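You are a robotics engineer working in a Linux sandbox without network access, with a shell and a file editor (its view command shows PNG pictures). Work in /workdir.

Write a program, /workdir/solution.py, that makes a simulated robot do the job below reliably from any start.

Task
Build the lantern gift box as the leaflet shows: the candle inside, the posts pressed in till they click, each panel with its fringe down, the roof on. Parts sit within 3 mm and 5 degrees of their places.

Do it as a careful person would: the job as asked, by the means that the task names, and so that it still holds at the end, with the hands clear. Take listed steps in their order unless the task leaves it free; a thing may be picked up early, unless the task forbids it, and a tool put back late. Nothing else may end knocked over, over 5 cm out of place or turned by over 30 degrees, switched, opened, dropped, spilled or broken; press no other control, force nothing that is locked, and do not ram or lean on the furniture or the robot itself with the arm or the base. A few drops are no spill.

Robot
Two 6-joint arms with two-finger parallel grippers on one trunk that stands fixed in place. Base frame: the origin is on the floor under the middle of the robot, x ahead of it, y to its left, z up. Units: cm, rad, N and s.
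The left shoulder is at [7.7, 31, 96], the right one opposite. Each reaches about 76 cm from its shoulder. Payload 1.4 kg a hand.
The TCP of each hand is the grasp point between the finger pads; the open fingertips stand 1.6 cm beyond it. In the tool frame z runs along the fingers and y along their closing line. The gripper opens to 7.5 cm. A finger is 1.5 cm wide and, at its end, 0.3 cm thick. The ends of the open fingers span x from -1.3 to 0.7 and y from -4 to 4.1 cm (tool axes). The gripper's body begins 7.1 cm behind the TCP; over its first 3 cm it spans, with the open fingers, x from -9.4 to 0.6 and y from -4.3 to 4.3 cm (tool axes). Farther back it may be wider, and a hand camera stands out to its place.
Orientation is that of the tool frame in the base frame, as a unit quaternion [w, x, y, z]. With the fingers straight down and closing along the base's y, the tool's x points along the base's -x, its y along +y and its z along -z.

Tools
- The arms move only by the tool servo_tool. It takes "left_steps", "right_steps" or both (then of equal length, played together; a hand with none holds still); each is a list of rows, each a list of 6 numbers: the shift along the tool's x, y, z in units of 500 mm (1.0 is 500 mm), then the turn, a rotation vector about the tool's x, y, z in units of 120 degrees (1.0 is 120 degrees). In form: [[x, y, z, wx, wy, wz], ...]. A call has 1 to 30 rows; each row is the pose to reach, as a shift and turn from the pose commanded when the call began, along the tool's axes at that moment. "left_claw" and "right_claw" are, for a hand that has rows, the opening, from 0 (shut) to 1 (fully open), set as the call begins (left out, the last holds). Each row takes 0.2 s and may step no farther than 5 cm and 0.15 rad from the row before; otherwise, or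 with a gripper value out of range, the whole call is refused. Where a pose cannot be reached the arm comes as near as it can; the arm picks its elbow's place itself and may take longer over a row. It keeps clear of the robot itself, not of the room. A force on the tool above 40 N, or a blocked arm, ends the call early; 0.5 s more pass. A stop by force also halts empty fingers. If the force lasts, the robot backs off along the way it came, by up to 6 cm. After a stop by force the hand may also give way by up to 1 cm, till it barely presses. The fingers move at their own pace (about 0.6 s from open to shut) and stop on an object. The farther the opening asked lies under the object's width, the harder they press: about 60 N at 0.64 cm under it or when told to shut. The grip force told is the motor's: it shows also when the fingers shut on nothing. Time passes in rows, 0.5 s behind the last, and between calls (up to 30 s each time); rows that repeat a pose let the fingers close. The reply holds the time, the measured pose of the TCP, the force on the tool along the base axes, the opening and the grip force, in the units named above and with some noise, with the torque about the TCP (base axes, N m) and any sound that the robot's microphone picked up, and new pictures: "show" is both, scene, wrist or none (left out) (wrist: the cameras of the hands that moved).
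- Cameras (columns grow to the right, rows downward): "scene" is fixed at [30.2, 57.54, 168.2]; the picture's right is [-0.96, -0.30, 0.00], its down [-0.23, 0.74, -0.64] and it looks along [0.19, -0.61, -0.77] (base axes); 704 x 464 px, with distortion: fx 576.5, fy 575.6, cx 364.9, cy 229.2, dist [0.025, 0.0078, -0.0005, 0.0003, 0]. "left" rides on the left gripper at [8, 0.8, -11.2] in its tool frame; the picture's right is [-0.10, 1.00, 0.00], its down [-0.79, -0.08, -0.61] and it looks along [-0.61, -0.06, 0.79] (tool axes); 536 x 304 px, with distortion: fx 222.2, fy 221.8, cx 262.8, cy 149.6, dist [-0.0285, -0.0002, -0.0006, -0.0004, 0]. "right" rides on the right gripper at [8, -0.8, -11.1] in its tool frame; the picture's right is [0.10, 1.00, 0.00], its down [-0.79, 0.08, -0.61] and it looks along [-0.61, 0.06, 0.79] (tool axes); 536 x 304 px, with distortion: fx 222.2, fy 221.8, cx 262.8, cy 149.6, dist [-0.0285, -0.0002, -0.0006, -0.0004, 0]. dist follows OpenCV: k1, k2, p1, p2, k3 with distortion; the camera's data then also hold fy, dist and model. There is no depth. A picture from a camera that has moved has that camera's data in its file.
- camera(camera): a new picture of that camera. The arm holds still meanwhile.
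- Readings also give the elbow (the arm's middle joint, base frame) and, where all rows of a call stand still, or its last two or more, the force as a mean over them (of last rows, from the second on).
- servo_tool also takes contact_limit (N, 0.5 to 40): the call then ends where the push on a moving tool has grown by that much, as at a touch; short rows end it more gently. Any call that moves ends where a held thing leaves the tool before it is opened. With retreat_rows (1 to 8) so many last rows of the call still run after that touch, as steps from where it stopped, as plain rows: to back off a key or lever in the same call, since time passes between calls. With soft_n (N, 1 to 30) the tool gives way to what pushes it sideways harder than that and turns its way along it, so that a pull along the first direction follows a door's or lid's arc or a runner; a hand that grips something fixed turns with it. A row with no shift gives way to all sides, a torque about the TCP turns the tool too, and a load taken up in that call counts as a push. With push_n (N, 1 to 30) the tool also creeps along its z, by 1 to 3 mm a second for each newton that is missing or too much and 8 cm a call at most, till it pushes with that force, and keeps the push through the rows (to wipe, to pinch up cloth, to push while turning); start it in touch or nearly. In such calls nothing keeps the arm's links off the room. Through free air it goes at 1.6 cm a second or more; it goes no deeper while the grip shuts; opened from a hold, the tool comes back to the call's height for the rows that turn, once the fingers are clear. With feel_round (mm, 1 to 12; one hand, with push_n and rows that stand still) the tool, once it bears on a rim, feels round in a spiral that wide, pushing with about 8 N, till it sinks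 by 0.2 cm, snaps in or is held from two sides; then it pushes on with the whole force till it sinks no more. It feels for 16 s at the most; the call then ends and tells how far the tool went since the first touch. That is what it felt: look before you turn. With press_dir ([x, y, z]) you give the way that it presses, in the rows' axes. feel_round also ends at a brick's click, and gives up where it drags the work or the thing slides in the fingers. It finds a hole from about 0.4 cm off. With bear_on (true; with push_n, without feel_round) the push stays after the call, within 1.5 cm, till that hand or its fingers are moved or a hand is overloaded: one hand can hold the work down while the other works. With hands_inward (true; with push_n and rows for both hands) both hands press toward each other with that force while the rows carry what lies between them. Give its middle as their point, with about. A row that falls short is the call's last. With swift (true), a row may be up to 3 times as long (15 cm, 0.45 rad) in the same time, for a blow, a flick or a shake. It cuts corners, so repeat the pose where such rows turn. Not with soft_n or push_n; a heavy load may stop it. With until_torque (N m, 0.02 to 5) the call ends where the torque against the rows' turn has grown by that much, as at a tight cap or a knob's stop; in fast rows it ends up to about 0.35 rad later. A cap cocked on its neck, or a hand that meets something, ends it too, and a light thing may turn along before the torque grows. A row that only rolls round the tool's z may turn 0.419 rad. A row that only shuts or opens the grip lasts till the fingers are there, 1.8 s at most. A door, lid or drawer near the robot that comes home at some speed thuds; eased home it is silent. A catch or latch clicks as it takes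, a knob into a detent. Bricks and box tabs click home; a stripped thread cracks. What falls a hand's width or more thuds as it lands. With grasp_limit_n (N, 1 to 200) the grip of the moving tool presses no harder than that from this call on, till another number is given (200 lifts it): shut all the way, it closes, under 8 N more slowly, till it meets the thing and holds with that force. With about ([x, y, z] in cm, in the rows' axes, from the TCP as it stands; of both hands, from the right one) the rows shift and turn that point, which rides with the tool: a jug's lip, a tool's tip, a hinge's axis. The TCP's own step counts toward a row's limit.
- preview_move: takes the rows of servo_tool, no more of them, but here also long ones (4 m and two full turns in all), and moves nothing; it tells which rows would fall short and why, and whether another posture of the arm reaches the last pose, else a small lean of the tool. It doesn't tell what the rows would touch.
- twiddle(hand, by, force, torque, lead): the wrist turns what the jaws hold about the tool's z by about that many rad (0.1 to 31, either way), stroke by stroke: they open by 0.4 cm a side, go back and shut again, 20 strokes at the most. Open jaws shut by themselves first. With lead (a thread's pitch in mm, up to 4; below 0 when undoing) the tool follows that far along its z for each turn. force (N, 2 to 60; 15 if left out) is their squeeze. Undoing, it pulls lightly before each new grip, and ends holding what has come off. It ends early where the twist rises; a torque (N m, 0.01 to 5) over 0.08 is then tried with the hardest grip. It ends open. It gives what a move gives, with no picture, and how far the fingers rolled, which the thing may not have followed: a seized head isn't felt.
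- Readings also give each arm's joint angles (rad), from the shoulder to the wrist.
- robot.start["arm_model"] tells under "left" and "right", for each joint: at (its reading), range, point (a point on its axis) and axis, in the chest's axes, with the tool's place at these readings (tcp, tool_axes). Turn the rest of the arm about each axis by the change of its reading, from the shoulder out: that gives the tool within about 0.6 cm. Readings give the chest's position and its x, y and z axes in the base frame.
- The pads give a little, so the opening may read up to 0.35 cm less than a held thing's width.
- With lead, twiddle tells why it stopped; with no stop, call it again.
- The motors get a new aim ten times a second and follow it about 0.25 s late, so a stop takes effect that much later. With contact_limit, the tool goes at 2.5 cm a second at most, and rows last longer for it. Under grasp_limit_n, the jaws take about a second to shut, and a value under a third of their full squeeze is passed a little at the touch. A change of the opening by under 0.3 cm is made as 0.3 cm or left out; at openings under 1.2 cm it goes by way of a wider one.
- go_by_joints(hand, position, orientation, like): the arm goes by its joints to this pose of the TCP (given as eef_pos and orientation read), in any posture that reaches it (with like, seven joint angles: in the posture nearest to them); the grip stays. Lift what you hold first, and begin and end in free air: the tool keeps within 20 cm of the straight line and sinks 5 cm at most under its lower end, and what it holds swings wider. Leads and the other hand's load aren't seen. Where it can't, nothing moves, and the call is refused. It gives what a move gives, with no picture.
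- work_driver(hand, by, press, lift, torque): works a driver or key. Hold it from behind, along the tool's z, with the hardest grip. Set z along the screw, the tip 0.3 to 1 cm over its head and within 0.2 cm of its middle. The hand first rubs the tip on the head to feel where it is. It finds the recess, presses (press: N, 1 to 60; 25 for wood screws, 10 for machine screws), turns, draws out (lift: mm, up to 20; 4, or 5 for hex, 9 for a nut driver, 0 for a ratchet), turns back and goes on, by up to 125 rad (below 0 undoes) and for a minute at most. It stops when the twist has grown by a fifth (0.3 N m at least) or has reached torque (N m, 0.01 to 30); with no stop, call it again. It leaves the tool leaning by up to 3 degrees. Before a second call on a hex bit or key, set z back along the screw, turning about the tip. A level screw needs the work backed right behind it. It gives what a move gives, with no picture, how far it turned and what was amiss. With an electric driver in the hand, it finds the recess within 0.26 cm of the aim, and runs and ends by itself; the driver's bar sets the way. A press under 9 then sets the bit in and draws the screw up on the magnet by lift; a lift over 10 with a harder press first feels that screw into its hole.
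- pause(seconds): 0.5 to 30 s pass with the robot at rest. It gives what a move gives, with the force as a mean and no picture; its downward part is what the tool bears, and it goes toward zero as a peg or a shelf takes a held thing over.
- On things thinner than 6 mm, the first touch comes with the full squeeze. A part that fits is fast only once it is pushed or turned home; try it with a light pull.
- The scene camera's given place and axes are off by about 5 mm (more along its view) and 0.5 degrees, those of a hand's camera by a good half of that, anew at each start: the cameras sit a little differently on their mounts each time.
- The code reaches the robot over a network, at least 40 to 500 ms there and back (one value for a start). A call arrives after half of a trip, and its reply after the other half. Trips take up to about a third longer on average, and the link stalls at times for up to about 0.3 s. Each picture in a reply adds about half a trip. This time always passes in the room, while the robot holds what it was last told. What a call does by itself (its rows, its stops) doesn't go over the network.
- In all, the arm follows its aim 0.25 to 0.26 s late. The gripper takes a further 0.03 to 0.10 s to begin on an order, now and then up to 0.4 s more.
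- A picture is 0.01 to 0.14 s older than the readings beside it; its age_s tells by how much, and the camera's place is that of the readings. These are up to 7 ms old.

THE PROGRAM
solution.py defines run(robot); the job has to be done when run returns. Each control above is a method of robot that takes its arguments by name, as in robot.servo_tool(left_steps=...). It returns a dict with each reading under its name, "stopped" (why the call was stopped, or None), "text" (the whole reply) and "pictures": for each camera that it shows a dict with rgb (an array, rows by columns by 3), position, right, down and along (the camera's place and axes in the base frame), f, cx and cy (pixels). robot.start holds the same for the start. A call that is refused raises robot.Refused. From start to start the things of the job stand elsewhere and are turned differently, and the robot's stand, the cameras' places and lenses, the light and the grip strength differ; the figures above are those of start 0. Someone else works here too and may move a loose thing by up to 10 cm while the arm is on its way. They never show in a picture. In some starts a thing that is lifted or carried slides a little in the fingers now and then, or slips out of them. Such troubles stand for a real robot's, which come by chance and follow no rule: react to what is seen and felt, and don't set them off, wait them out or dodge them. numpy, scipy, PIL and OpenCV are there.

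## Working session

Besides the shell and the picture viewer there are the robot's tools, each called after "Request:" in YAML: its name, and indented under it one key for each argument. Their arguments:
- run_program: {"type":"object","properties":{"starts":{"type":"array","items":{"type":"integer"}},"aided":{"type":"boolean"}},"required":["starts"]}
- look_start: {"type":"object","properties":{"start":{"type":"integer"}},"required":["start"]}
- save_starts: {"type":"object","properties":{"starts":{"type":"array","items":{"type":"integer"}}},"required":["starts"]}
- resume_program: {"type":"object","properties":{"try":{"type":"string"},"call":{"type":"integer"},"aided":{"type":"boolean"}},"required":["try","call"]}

Start 0 reads:
clock: 0.0
left_eef_pos: [27.34, 44.82, 96.12]
left_orientation: [-0.001, -0.001, 1.0, 0.006]
left_ft_force: [0.1, -0.4, -0.2]
left_wrist_torque: [0.0, 0.01, 0.01]
left_width: 7.5
left_grip_force: 0.0
left_joint angles: [-0.517, 0.094, 0.0, 1.801, 1.241, 1.583, -0.513]
left_elbow: [9.9, 32.2, 122.3]
right_eef_pos: [24.9, -47.88, 100.25]
right_orientation: [-0.001, 0.003, 1.0, -0.007]
right_ft_force: [0.1, -1.0, 0.0]
right_wrist_torque: [-0.01, -0.04, 0.02]
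right_width: 7.5
right_grip_force: 0.0
right_joint angles: [-0.648, 0.079, 0.0, 1.656, 1.401, 1.581, -0.642]
right_elbow: [9.2, -32.42, 122.32]
chest position: [0.01, -0.01, 96.0]
chest axes: [[1.0, 0.0, 0.0], [0.0, 1.0, 0.0], [0.0, 0.0, 1.0]]
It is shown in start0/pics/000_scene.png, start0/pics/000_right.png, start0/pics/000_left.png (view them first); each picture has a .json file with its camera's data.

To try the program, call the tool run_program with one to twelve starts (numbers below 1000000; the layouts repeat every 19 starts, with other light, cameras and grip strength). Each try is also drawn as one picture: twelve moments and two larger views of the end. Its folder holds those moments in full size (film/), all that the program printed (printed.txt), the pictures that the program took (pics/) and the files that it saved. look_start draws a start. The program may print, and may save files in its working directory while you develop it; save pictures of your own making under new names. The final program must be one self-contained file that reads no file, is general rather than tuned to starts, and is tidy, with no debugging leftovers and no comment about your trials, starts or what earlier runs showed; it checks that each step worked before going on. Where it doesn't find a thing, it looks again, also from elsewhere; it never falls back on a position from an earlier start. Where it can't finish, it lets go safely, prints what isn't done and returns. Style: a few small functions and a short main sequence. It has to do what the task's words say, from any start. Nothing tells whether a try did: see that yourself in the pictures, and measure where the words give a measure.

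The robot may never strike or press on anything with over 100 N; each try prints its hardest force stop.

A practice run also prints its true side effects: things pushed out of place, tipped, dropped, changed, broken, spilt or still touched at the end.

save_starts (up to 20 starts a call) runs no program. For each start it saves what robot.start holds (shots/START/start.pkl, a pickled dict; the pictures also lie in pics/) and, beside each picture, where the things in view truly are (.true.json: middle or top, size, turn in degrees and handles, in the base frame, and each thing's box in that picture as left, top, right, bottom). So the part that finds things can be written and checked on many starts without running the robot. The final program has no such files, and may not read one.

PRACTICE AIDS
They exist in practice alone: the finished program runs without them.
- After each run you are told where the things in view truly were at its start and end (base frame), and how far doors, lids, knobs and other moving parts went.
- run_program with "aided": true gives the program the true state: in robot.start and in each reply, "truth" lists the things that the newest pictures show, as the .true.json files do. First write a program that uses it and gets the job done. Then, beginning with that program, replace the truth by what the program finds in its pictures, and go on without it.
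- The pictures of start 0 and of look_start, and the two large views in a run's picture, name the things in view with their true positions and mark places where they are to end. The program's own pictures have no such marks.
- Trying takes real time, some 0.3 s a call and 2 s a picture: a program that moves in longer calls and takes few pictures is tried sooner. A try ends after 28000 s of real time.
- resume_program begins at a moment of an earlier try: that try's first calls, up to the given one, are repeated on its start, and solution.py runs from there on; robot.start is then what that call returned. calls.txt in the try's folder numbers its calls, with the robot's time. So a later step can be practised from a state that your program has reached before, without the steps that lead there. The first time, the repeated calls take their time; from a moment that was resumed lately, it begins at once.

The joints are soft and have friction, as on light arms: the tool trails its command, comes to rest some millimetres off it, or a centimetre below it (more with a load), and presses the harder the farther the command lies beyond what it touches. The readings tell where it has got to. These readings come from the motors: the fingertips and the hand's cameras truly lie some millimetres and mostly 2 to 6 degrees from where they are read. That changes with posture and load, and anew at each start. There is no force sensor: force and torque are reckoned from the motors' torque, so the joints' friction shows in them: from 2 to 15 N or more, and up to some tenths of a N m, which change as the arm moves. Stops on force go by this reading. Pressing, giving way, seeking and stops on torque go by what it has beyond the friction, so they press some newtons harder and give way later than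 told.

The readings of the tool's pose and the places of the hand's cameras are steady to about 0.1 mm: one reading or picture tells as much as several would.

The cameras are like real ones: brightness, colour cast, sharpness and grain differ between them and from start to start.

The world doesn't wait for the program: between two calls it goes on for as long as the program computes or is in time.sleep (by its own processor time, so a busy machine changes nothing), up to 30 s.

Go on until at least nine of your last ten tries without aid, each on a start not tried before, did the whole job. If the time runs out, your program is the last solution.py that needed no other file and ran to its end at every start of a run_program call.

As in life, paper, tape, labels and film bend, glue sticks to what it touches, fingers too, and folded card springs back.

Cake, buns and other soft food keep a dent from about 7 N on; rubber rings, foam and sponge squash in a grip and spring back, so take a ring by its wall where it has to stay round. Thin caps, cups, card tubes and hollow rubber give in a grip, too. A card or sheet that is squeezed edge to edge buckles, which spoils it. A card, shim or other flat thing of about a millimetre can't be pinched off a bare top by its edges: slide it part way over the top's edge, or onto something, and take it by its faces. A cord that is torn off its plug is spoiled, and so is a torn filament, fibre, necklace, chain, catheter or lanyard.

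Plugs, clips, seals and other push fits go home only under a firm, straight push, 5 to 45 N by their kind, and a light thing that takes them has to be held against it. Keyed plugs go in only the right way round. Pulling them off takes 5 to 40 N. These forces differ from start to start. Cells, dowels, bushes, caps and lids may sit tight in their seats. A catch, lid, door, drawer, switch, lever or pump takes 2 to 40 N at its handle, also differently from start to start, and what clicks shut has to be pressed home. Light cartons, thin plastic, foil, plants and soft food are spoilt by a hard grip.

```bash
cd /workdir; ls -laR . | head -50; cat start0/pics/*.json; nproc; python3 -c "import cv2, scipy, numpy; print(cv2.__version__, scipy.__version__, numpy.__version__)"
```

```text
.:
total 16
drwxr-xr-x  4 agent agent 4096 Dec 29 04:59 .
drwxr-xr-x 22 root  root  4096 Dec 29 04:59 ..
drwxr-xr-x  2 agent agent 4096 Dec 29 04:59 pics
drwxr-xr-x  3 agent agent 4096 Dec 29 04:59 start0

./pics:
total 8
drwxr-xr-x 2 agent agent 4096 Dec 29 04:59 .
drwxr-xr-x 4 agent agent 4096 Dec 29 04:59 ..

./start0:
total 12
drwxr-xr-x 3 agent agent 4096 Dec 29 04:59 .
drwxr-xr-x 4 agent agent 4096 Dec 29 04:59 ..
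drwxr-xr-x 2 agent agent 4096 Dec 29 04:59 pics

./start0/pics:
total 924
drwxr-xr-x 2 agent agent   4096 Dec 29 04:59 .
drwxr-xr-x 3 agent agent   4096 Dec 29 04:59 ..
-rw-r--r-- 1 agent agent    278 Jan  1  1970 000_left.json
-rw-r--r-- 1 agent agent 240484 Jan  1  1970 000_left.png
-rw-r--r-- 1 agent agent    277 Jan  1  1970 000_right.json
-rw-r--r-- 1 agent agent 238207 Jan  1  1970 000_right.png
-rw-r--r-- 1 agent agent    271 Jan  1  1970 000_scene.json
-rw-r--r-- 1 agent agent 439947 Jan  1  1970 000_scene.png
{"position": [19.25, 45.54, 107.34], "right": [0.0932, 0.9956, 0.0118], "down": [0.7885, -0.0811, 0.6097], "along": [0.6079, -0.0475, -0.7926], "f": 222.2, "cx": 262.8, "cy": 149.6, "fy": 221.8, "dist": [-0.0285, -0.0002, -0.0006, -0.0004, 0], "model": "radial", "age_s": 0.122}{"position": [16.9, -48.59, 111.36], "right": [-0.0947, 0.9955, -0.0138], "down": [0.7879, 0.0835, 0.6101], "along": [0.6084, 0.047, -0.7922], "f": 222.2, "cx": 262.8, "cy": 149.6, "fy": 221.8, "dist": [-0.0285, -0.0002, -0.0006, -0.0004, 0], "model": "radial", "age_s": 0.135}{"position": [30.2, 57.54, 168.2], "right": [-0.9553, -0.2956, 0.0], "down": [-0.228, 0.7367, -0.6366], "along": [0.1882, -0.6082, -0.7712], "f": 576.5, "cx": 364.9, "cy": 229.2, "fy": 575.6, "dist": [0.025, 0.0078, -0.0005, 0.0003, 0], "model": "radial", "age_s": 0.141}2
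4.12.0 1.16.1 2.3.5
```

View /workdir/start0/pics/000_scene.png

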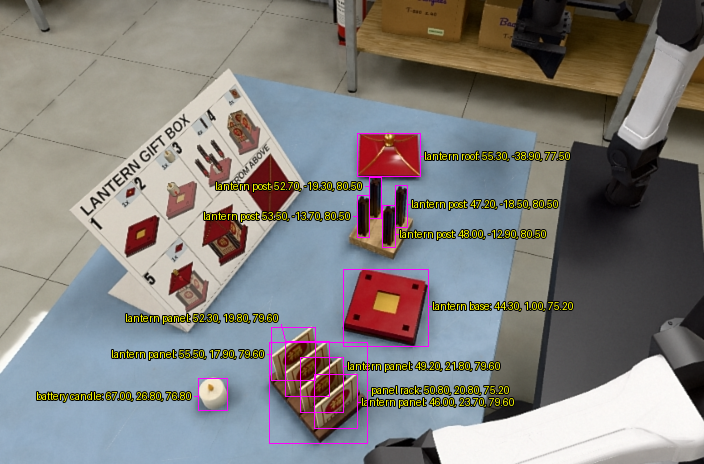

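View /workdir/start0/pics/000_right.png

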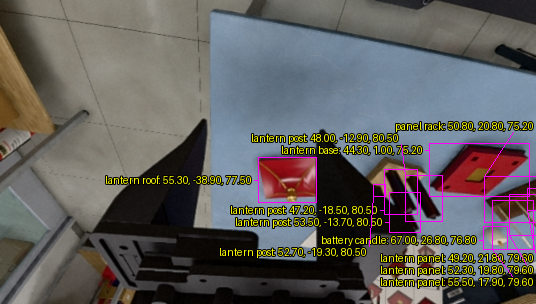

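View /workdir/start0/pics/000_left.png

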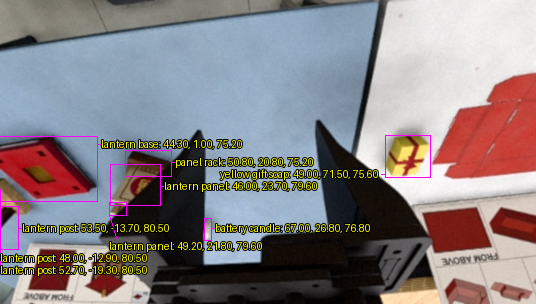

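Request:
save_starts:
  starts: [0,1,2,3,4,5,6,7,8,9,10,11,12,13,14,15,16,17,18]

```text
shots/0: start.pkl, pics/000_scene.true.json, pics/000_right.true.json, pics/000_left.true.json
shots/1: start.pkl, pics/000_scene.true.json, pics/000_right.true.json, pics/000_left.true.json
shots/2: start.pkl, pics/000_scene.true.json, pics/000_right.true.json, pics/000_left.true.json
shots/3: start.pkl, pics/000_scene.true.json, pics/000_right.true.json, pics/000_left.true.json
shots/4: start.pkl, pics/000_scene.true.json, pics/000_right.true.json, pics/000_left.true.json
shots/5: start.pkl, pics/000_scene.true.json, pics/000_right.true.json, pics/000_left.true.json
shots/6: start.pkl, pics/000_scene.true.json, pics/000_right.true.json, pics/000_left.true.json
shots/7: start.pkl, pics/000_scene.true.json, pics/000_right.true.json, pics/000_left.true.json
shots/8: start.pkl, pics/000_scene.true.json, pics/000_right.true.json, pics/000_left.true.json
shots/9: start.pkl, pics/000_scene.true.json, pics/000_right.true.json, pics/000_left.true.json
shots/10: start.pkl, pics/000_scene.true.json, pics/000_right.true.json, pics/000_left.true.json
shots/11: start.pkl, pics/000_scene.true.json, pics/000_right.true.json, pics/000_left.true.json
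shots/12: start.pkl, pics/000_scene.true.json, pics/000_right.true.json, pics/000_left.true.json
shots/13: start.pkl, pics/000_scene.true.json, pics/000_right.true.json, pics/000_left.true.json
shots/14: start.pkl, pics/000_scene.true.json, pics/000_right.true.json, pics/000_left.true.json
shots/15: start.pkl, pics/000_scene.true.json, pics/000_right.true.json, pics/000_left.true.json
shots/16: start.pkl, pics/000_scene.true.json, pics/000_right.true.json, pics/000_left.true.json
shots/17: start.pkl, pics/000_scene.true.json, pics/000_right.true.json, pics/000_left.true.json
shots/18: start.pkl, pics/000_scene.true.json, pics/000_right.true.json, pics/000_left.true.json
```

```bash
cd /workdir; ls shots/0 shots/0/pics; cat shots/0/pics/000_scene.true.json; echo; python3 -c "
import pickle
d=pickle.load(open('shots/0/start.pkl','rb'))
for k,v in d.items():
    if k=='pictures':
        for c,p in v.items(): print(c,{a:(b if a!='rgb' else b.shape) for a,b in p.items()})
    else: print(k,v)
"
```

```text
shots/0:
pics
start.pkl

shots/0/pics:
000_left.json
000_left.png
000_left.true.json
000_right.json
000_right.png
000_right.true.json
000_scene.json
000_scene.png
000_scene.true.json
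{"time_s": 0.0, "things": [{"name": "lantern base", "centre": [44.3, 1.0, 75.2], "size": [13.6, 13.6, 2.4], "yaw": -176.0, "tilt": 0, "foot_top_z": [74.0, 76.4], "box": [343, 269, 428, 346]}, {"name": "battery candle", "centre": [67.0, 26.8, 76.8], "size": [4.1, 4.1, 5.6], "yaw": -160.0, "tilt": 0, "foot_top_z": [74.0, 79.6], "box": [198, 378, 227, 410]}, {"name": "lantern panel", "centre": [46.0, 23.7, 79.6], "size": [8.1, 0.3, 9.7], "yaw": -121.0, "tilt": 0, "foot_top_z": [74.8, 84.5], "box": [314, 374, 357, 428]}, {"name": "lantern panel", "centre": [49.2, 21.8, 79.6], "size": [8.1, 0.3, 9.7], "yaw": -121.0, "tilt": 0, "foot_top_z": [74.8, 84.5], "box": [300, 357, 343, 412]}, {"name": "lantern panel", "centre": [52.3, 19.8, 79.6], "size": [8.1, 0.3, 9.7], "yaw": -121.0, "tilt": 0, "foot_top_z": [74.8, 84.5], "box": [285, 341, 329, 396]}, {"name": "lantern panel", "centre": [55.5, 17.9, 79.6], "size": [8.1, 0.3, 9.7], "yaw": -121.0, "tilt": 0, "foot_top_z": [74.8, 84.5], "box": [271, 327, 315, 380]}, {"name": "lantern roof", "centre": [55.3, -38.9, 77.5], "size": [14.0, 14.0, 7.1], "yaw": 16.0, "tilt": 0, "foot_top_z": [74.0, 81.1], "box": [357, 133, 420, 176]}, {"name": "lantern post", "centre": [48.0, -12.9, 80.5], "size": [1.8, 1.8, 11.4], "yaw": -98.0, "tilt": 0, "foot_top_z": [74.8, 86.2], "box": [382, 205, 395, 247]}, {"name": "lantern post", "centre": [53.5, -13.7, 80.5], "size": [1.8, 1.8, 11.4], "yaw": -98.0, "tilt": 0, "foot_top_z": [74.8, 86.2], "box": [357, 195, 369, 237]}, {"name": "lantern post", "centre": [47.2, -18.5, 80.5], "size": [1.8, 1.8, 11.4], "yaw": -98.0, "tilt": 0, "foot_top_z": [74.8, 86.2], "box": [395, 185, 407, 227]}, {"name": "lantern post", "centre": [52.7, -19.3, 80.5], "size": [1.8, 1.8, 11.4], "yaw": -98.0, "tilt": 0, "foot_top_z": [74.8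, 86.2], "box": [369, 177, 381, 218]}, {"name": "panel rack", "centre": [50.8, 20.8, 75.2], "size": [10.0, 13.9, 2.4], "yaw": -121.0, "tilt": 0, "foot_top_z": [74.0, 76.4], "box": [269, 342, 367, 443]}, {"name": "yellow gift soap", "centre": [49.0, 71.5, 75.6], "size": [7.5, 5.0, 3.2], "yaw": 0.0, "tilt": 0, "foot_top_z": [74.0, 77.2]}]}
stopped None
text clock: 0.0
left_eef_pos: [27.34, 44.82, 96.12]
left_orientation: [-0.001, -0.001, 1.0, 0.006]
left_ft_force: [0.1, -0.4, -0.2]
left_wrist_torque: [0.0, 0.01, 0.01]
left_width: 7.5
left_grip_force: 0.0
left_joint angles: [-0.517, 0.094, 0.0, 1.801, 1.241, 1.583, -0.513]
left_elbow: [9.9, 32.2, 122.3]
right_eef_pos: [24.9, -47.88, 100.25]
right_orientation: [-0.001, 0.003, 1.0, -0.007]
right_ft_force: [0.1, -1.0, 0.0]
right_wrist_torque: [-0.01, -0.04, 0.02]
right_width: 7.5
right_grip_force: 0.0
right_joint angles: [-0.648, 0.079, 0.0, 1.656, 1.401, 1.581, -0.642]
right_elbow: [9.2, -32.42, 122.32]
chest position: [0.01, -0.01, 96.0]
chest axes: [[1.0, 0.0, 0.0], [0.0, 1.0, 0.0], [0.0, 0.0, 1.0]]
clock 0.0
left_eef_pos [27.34, 44.82, 96.12]
left_orientation [-0.001, -0.001, 1.0, 0.006]
left_ft_force [0.1, -0.4, -0.2]
left_wrist_torque [0.0, 0.01, 0.01]
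left_width 7.5
left_grip_force 0.0
left_joint angles [-0.517, 0.094, 0.0, 1.801, 1.241, 1.583, -0.513]
left_elbow [9.9, 32.2, 122.3]
right_eef_pos [24.9, -47.88, 100.25]
right_orientation [-0.001, 0.003, 1.0, -0.007]
right_ft_force [0.1, -1.0, 0.0]
right_wrist_torque [-0.01, -0.04, 0.02]
right_width 7.5
right_grip_force 0.0
right_joint angles [-0.648, 0.079, 0.0, 1.656, 1.401, 1.581, -0.642]
right_elbow [9.2, -32.42, 122.32]
chest position [0.01, -0.01, 96.0]
chest axes [[1.0, 0.0, 0.0], [0.0, 1.0, 0.0], [0.0, 0.0, 1.0]]
scene {'position': array([ 30.2 ,  57.54, 168.2 ]), 'right': array([-0.9553, -0.2956,  0.    ]), 'down': array([-0.228 ,  0.7367, -0.6366]), 'along': array([ 0.1882, -0.6082, -0.7712]), 'f': 576.5, 'cx': 364.9, 'cy': 229.2, 'fy': 575.6, 'dist': array([ 0.025 ,  0.0078, -0.0005,  0.0003,  0.    ]), 'model': 'radial', 'age_s': 0.141, 'rgb': (464, 704, 3)}
right {'position': array([ 16.9 , -48.59, 111.36]), 'right': array([-0.0947,  0.9955, -0.0138]), 'down': array([0.7879, 0.0835, 0.6101]), 'along': array([ 0.6084,  0.047 , -0.7922]), 'f': 222.2, 'cx': 262.8, 'cy': 149.6, 'fy': 221.8, 'dist': array([-0.0285, -0.0002, -0.0006, -0.0004,  0.    ]), 'model': 'radial', 'age_s': 0.135, 'rgb': (304, 536, 3)}
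left {'position': array([ 19.25,  45.54, 107.34]), 'right': array([0.0932, 0.9956, 0.0118]), 'down': array([ 0.7885, -0.0811,  0.6097]), 'along': array([ 0.6079, -0.0475, -0.7926]), 'f': 222.2, 'cx': 262.8, 'cy': 149.6, 'fy': 221.8, 'dist': array([-0.0285, -0.0002, -0.0006, -0.0004,  0.    ]), 'model': 'radial', 'age_s': 0.122, 'rgb': (304, 536, 3)}
arm_model {'left': {'at': [-0.51592, 0.0946, 0.0, 1.80101, 1.24163, 1.58319, -0.51365], 'range': [[-2.58309, 3.01942], [-1.53589, 2.05949], [0.0, 0.0], [0.03491, 3.05433], [-1.53589, 1.53589], [0.03491, 3.10669], [-2.05949, 2.05949]], 'point': [[6.0, 30.0, -4.09], [7.74, 30.98, 0.0], [7.74, 30.98, 0.0], [9.91, 32.21, 26.28], [31.77, 44.61, 24.15], [35.24, 46.58, 16.77], [31.79, 44.68, 13.22]], 'axis': [[0.0, 0.0, -1.0], [-0.4933, 0.8699, 0.0], [0.0, 0.0, 0.0], [-0.4933, 0.8699, 0.0], [-0.4933, 0.8699, 0.0], [0.8699, 0.4933, 0.0044], [0.0023, -0.0129, 0.9999]], 'slides': [False, False, False, False, False, False, False], 'tcp': [27.36, 44.83, 0.13], 'tool_axes': [[-1.0, -0.0022, 0.0023], [-0.0022, 0.9999, 0.0129], [-0.0023, 0.0129, -0.9999]]}, 'right': {'at': [-0.64822, 0.07784, 0.0, 1.65579, 1.40115, 1.58214, -0.64298], 'range': [[-2.58309, 3.01942], [-1.53589, 2.05949], [0.0, 0.0], [0.03491, 3.05433], [-1.53589, 1.53589], [0.03491, 3.10669], [-2.05949, 2.05949]], 'point': [[6.0, -30.0, -4.09], [7.6, -31.21, 0.0], [7.6, -31.21, 0.0], [9.23, -32.45, 26.32], [29.28, -47.63, 28.27], [32.47, -50.05, 20.9], [29.32, -47.71, 17.34]], 'axis': [[0.0, 0.0, 1.0], [0.6037, 0.7972, 0.0], [0.0, 0.0, 0.0], [0.6037, 0.7972, 0.0], [0.6037, 0.7972, 0.0], [-0.7972, 0.6037, -0.0068], [-0.0014, -0.0131, -0.9999]], 'slides': [False, False, False, False, False, False, False], 'tcp': [24.9, -47.86, 4.25], 'tool_axes': [[-1.0, 0.0053, 0.0013], [0.0053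, 0.9999, -0.0131], [-0.0014, -0.0131, -0.9999]]}}
```

```bash
cd /workdir; mkdir -p v; python3 -c "
import cv2,numpy as np
ims=[cv2.imread(f'shots/{i}/pics/000_scene.png') for i in range(19)]
print([i.shape for i in ims])
for k in range(0,19,6):
    s=ims[k:k+6]
    while len(s)<6: s.append(np.zeros_like(ims[0]))
    cv2.imwrite(f'v/sheet{k}.png',np.vstack([np.hstack(s[j:j+2]) for j in (0,2,4)]))
cv2.imwrite('v/big0.png',cv2.resize(ims[0][50:464,50:480],None,fx=3.2,fy=3.2,interpolation=cv2.INTER_CUBIC))
"
```

```text
[(464, 704, 3), (464, 704, 3), (464, 704, 3), (464, 704, 3), (464, 704, 3), (464, 704, 3), (464, 704, 3), (464, 704, 3), (464, 704, 3), (464, 704, 3), (464, 704, 3), (464, 704, 3), (464, 704, 3), (464, 704, 3), (464, 704, 3), (464, 704, 3), (464, 704, 3), (464, 704, 3), (464, 704, 3)]
```

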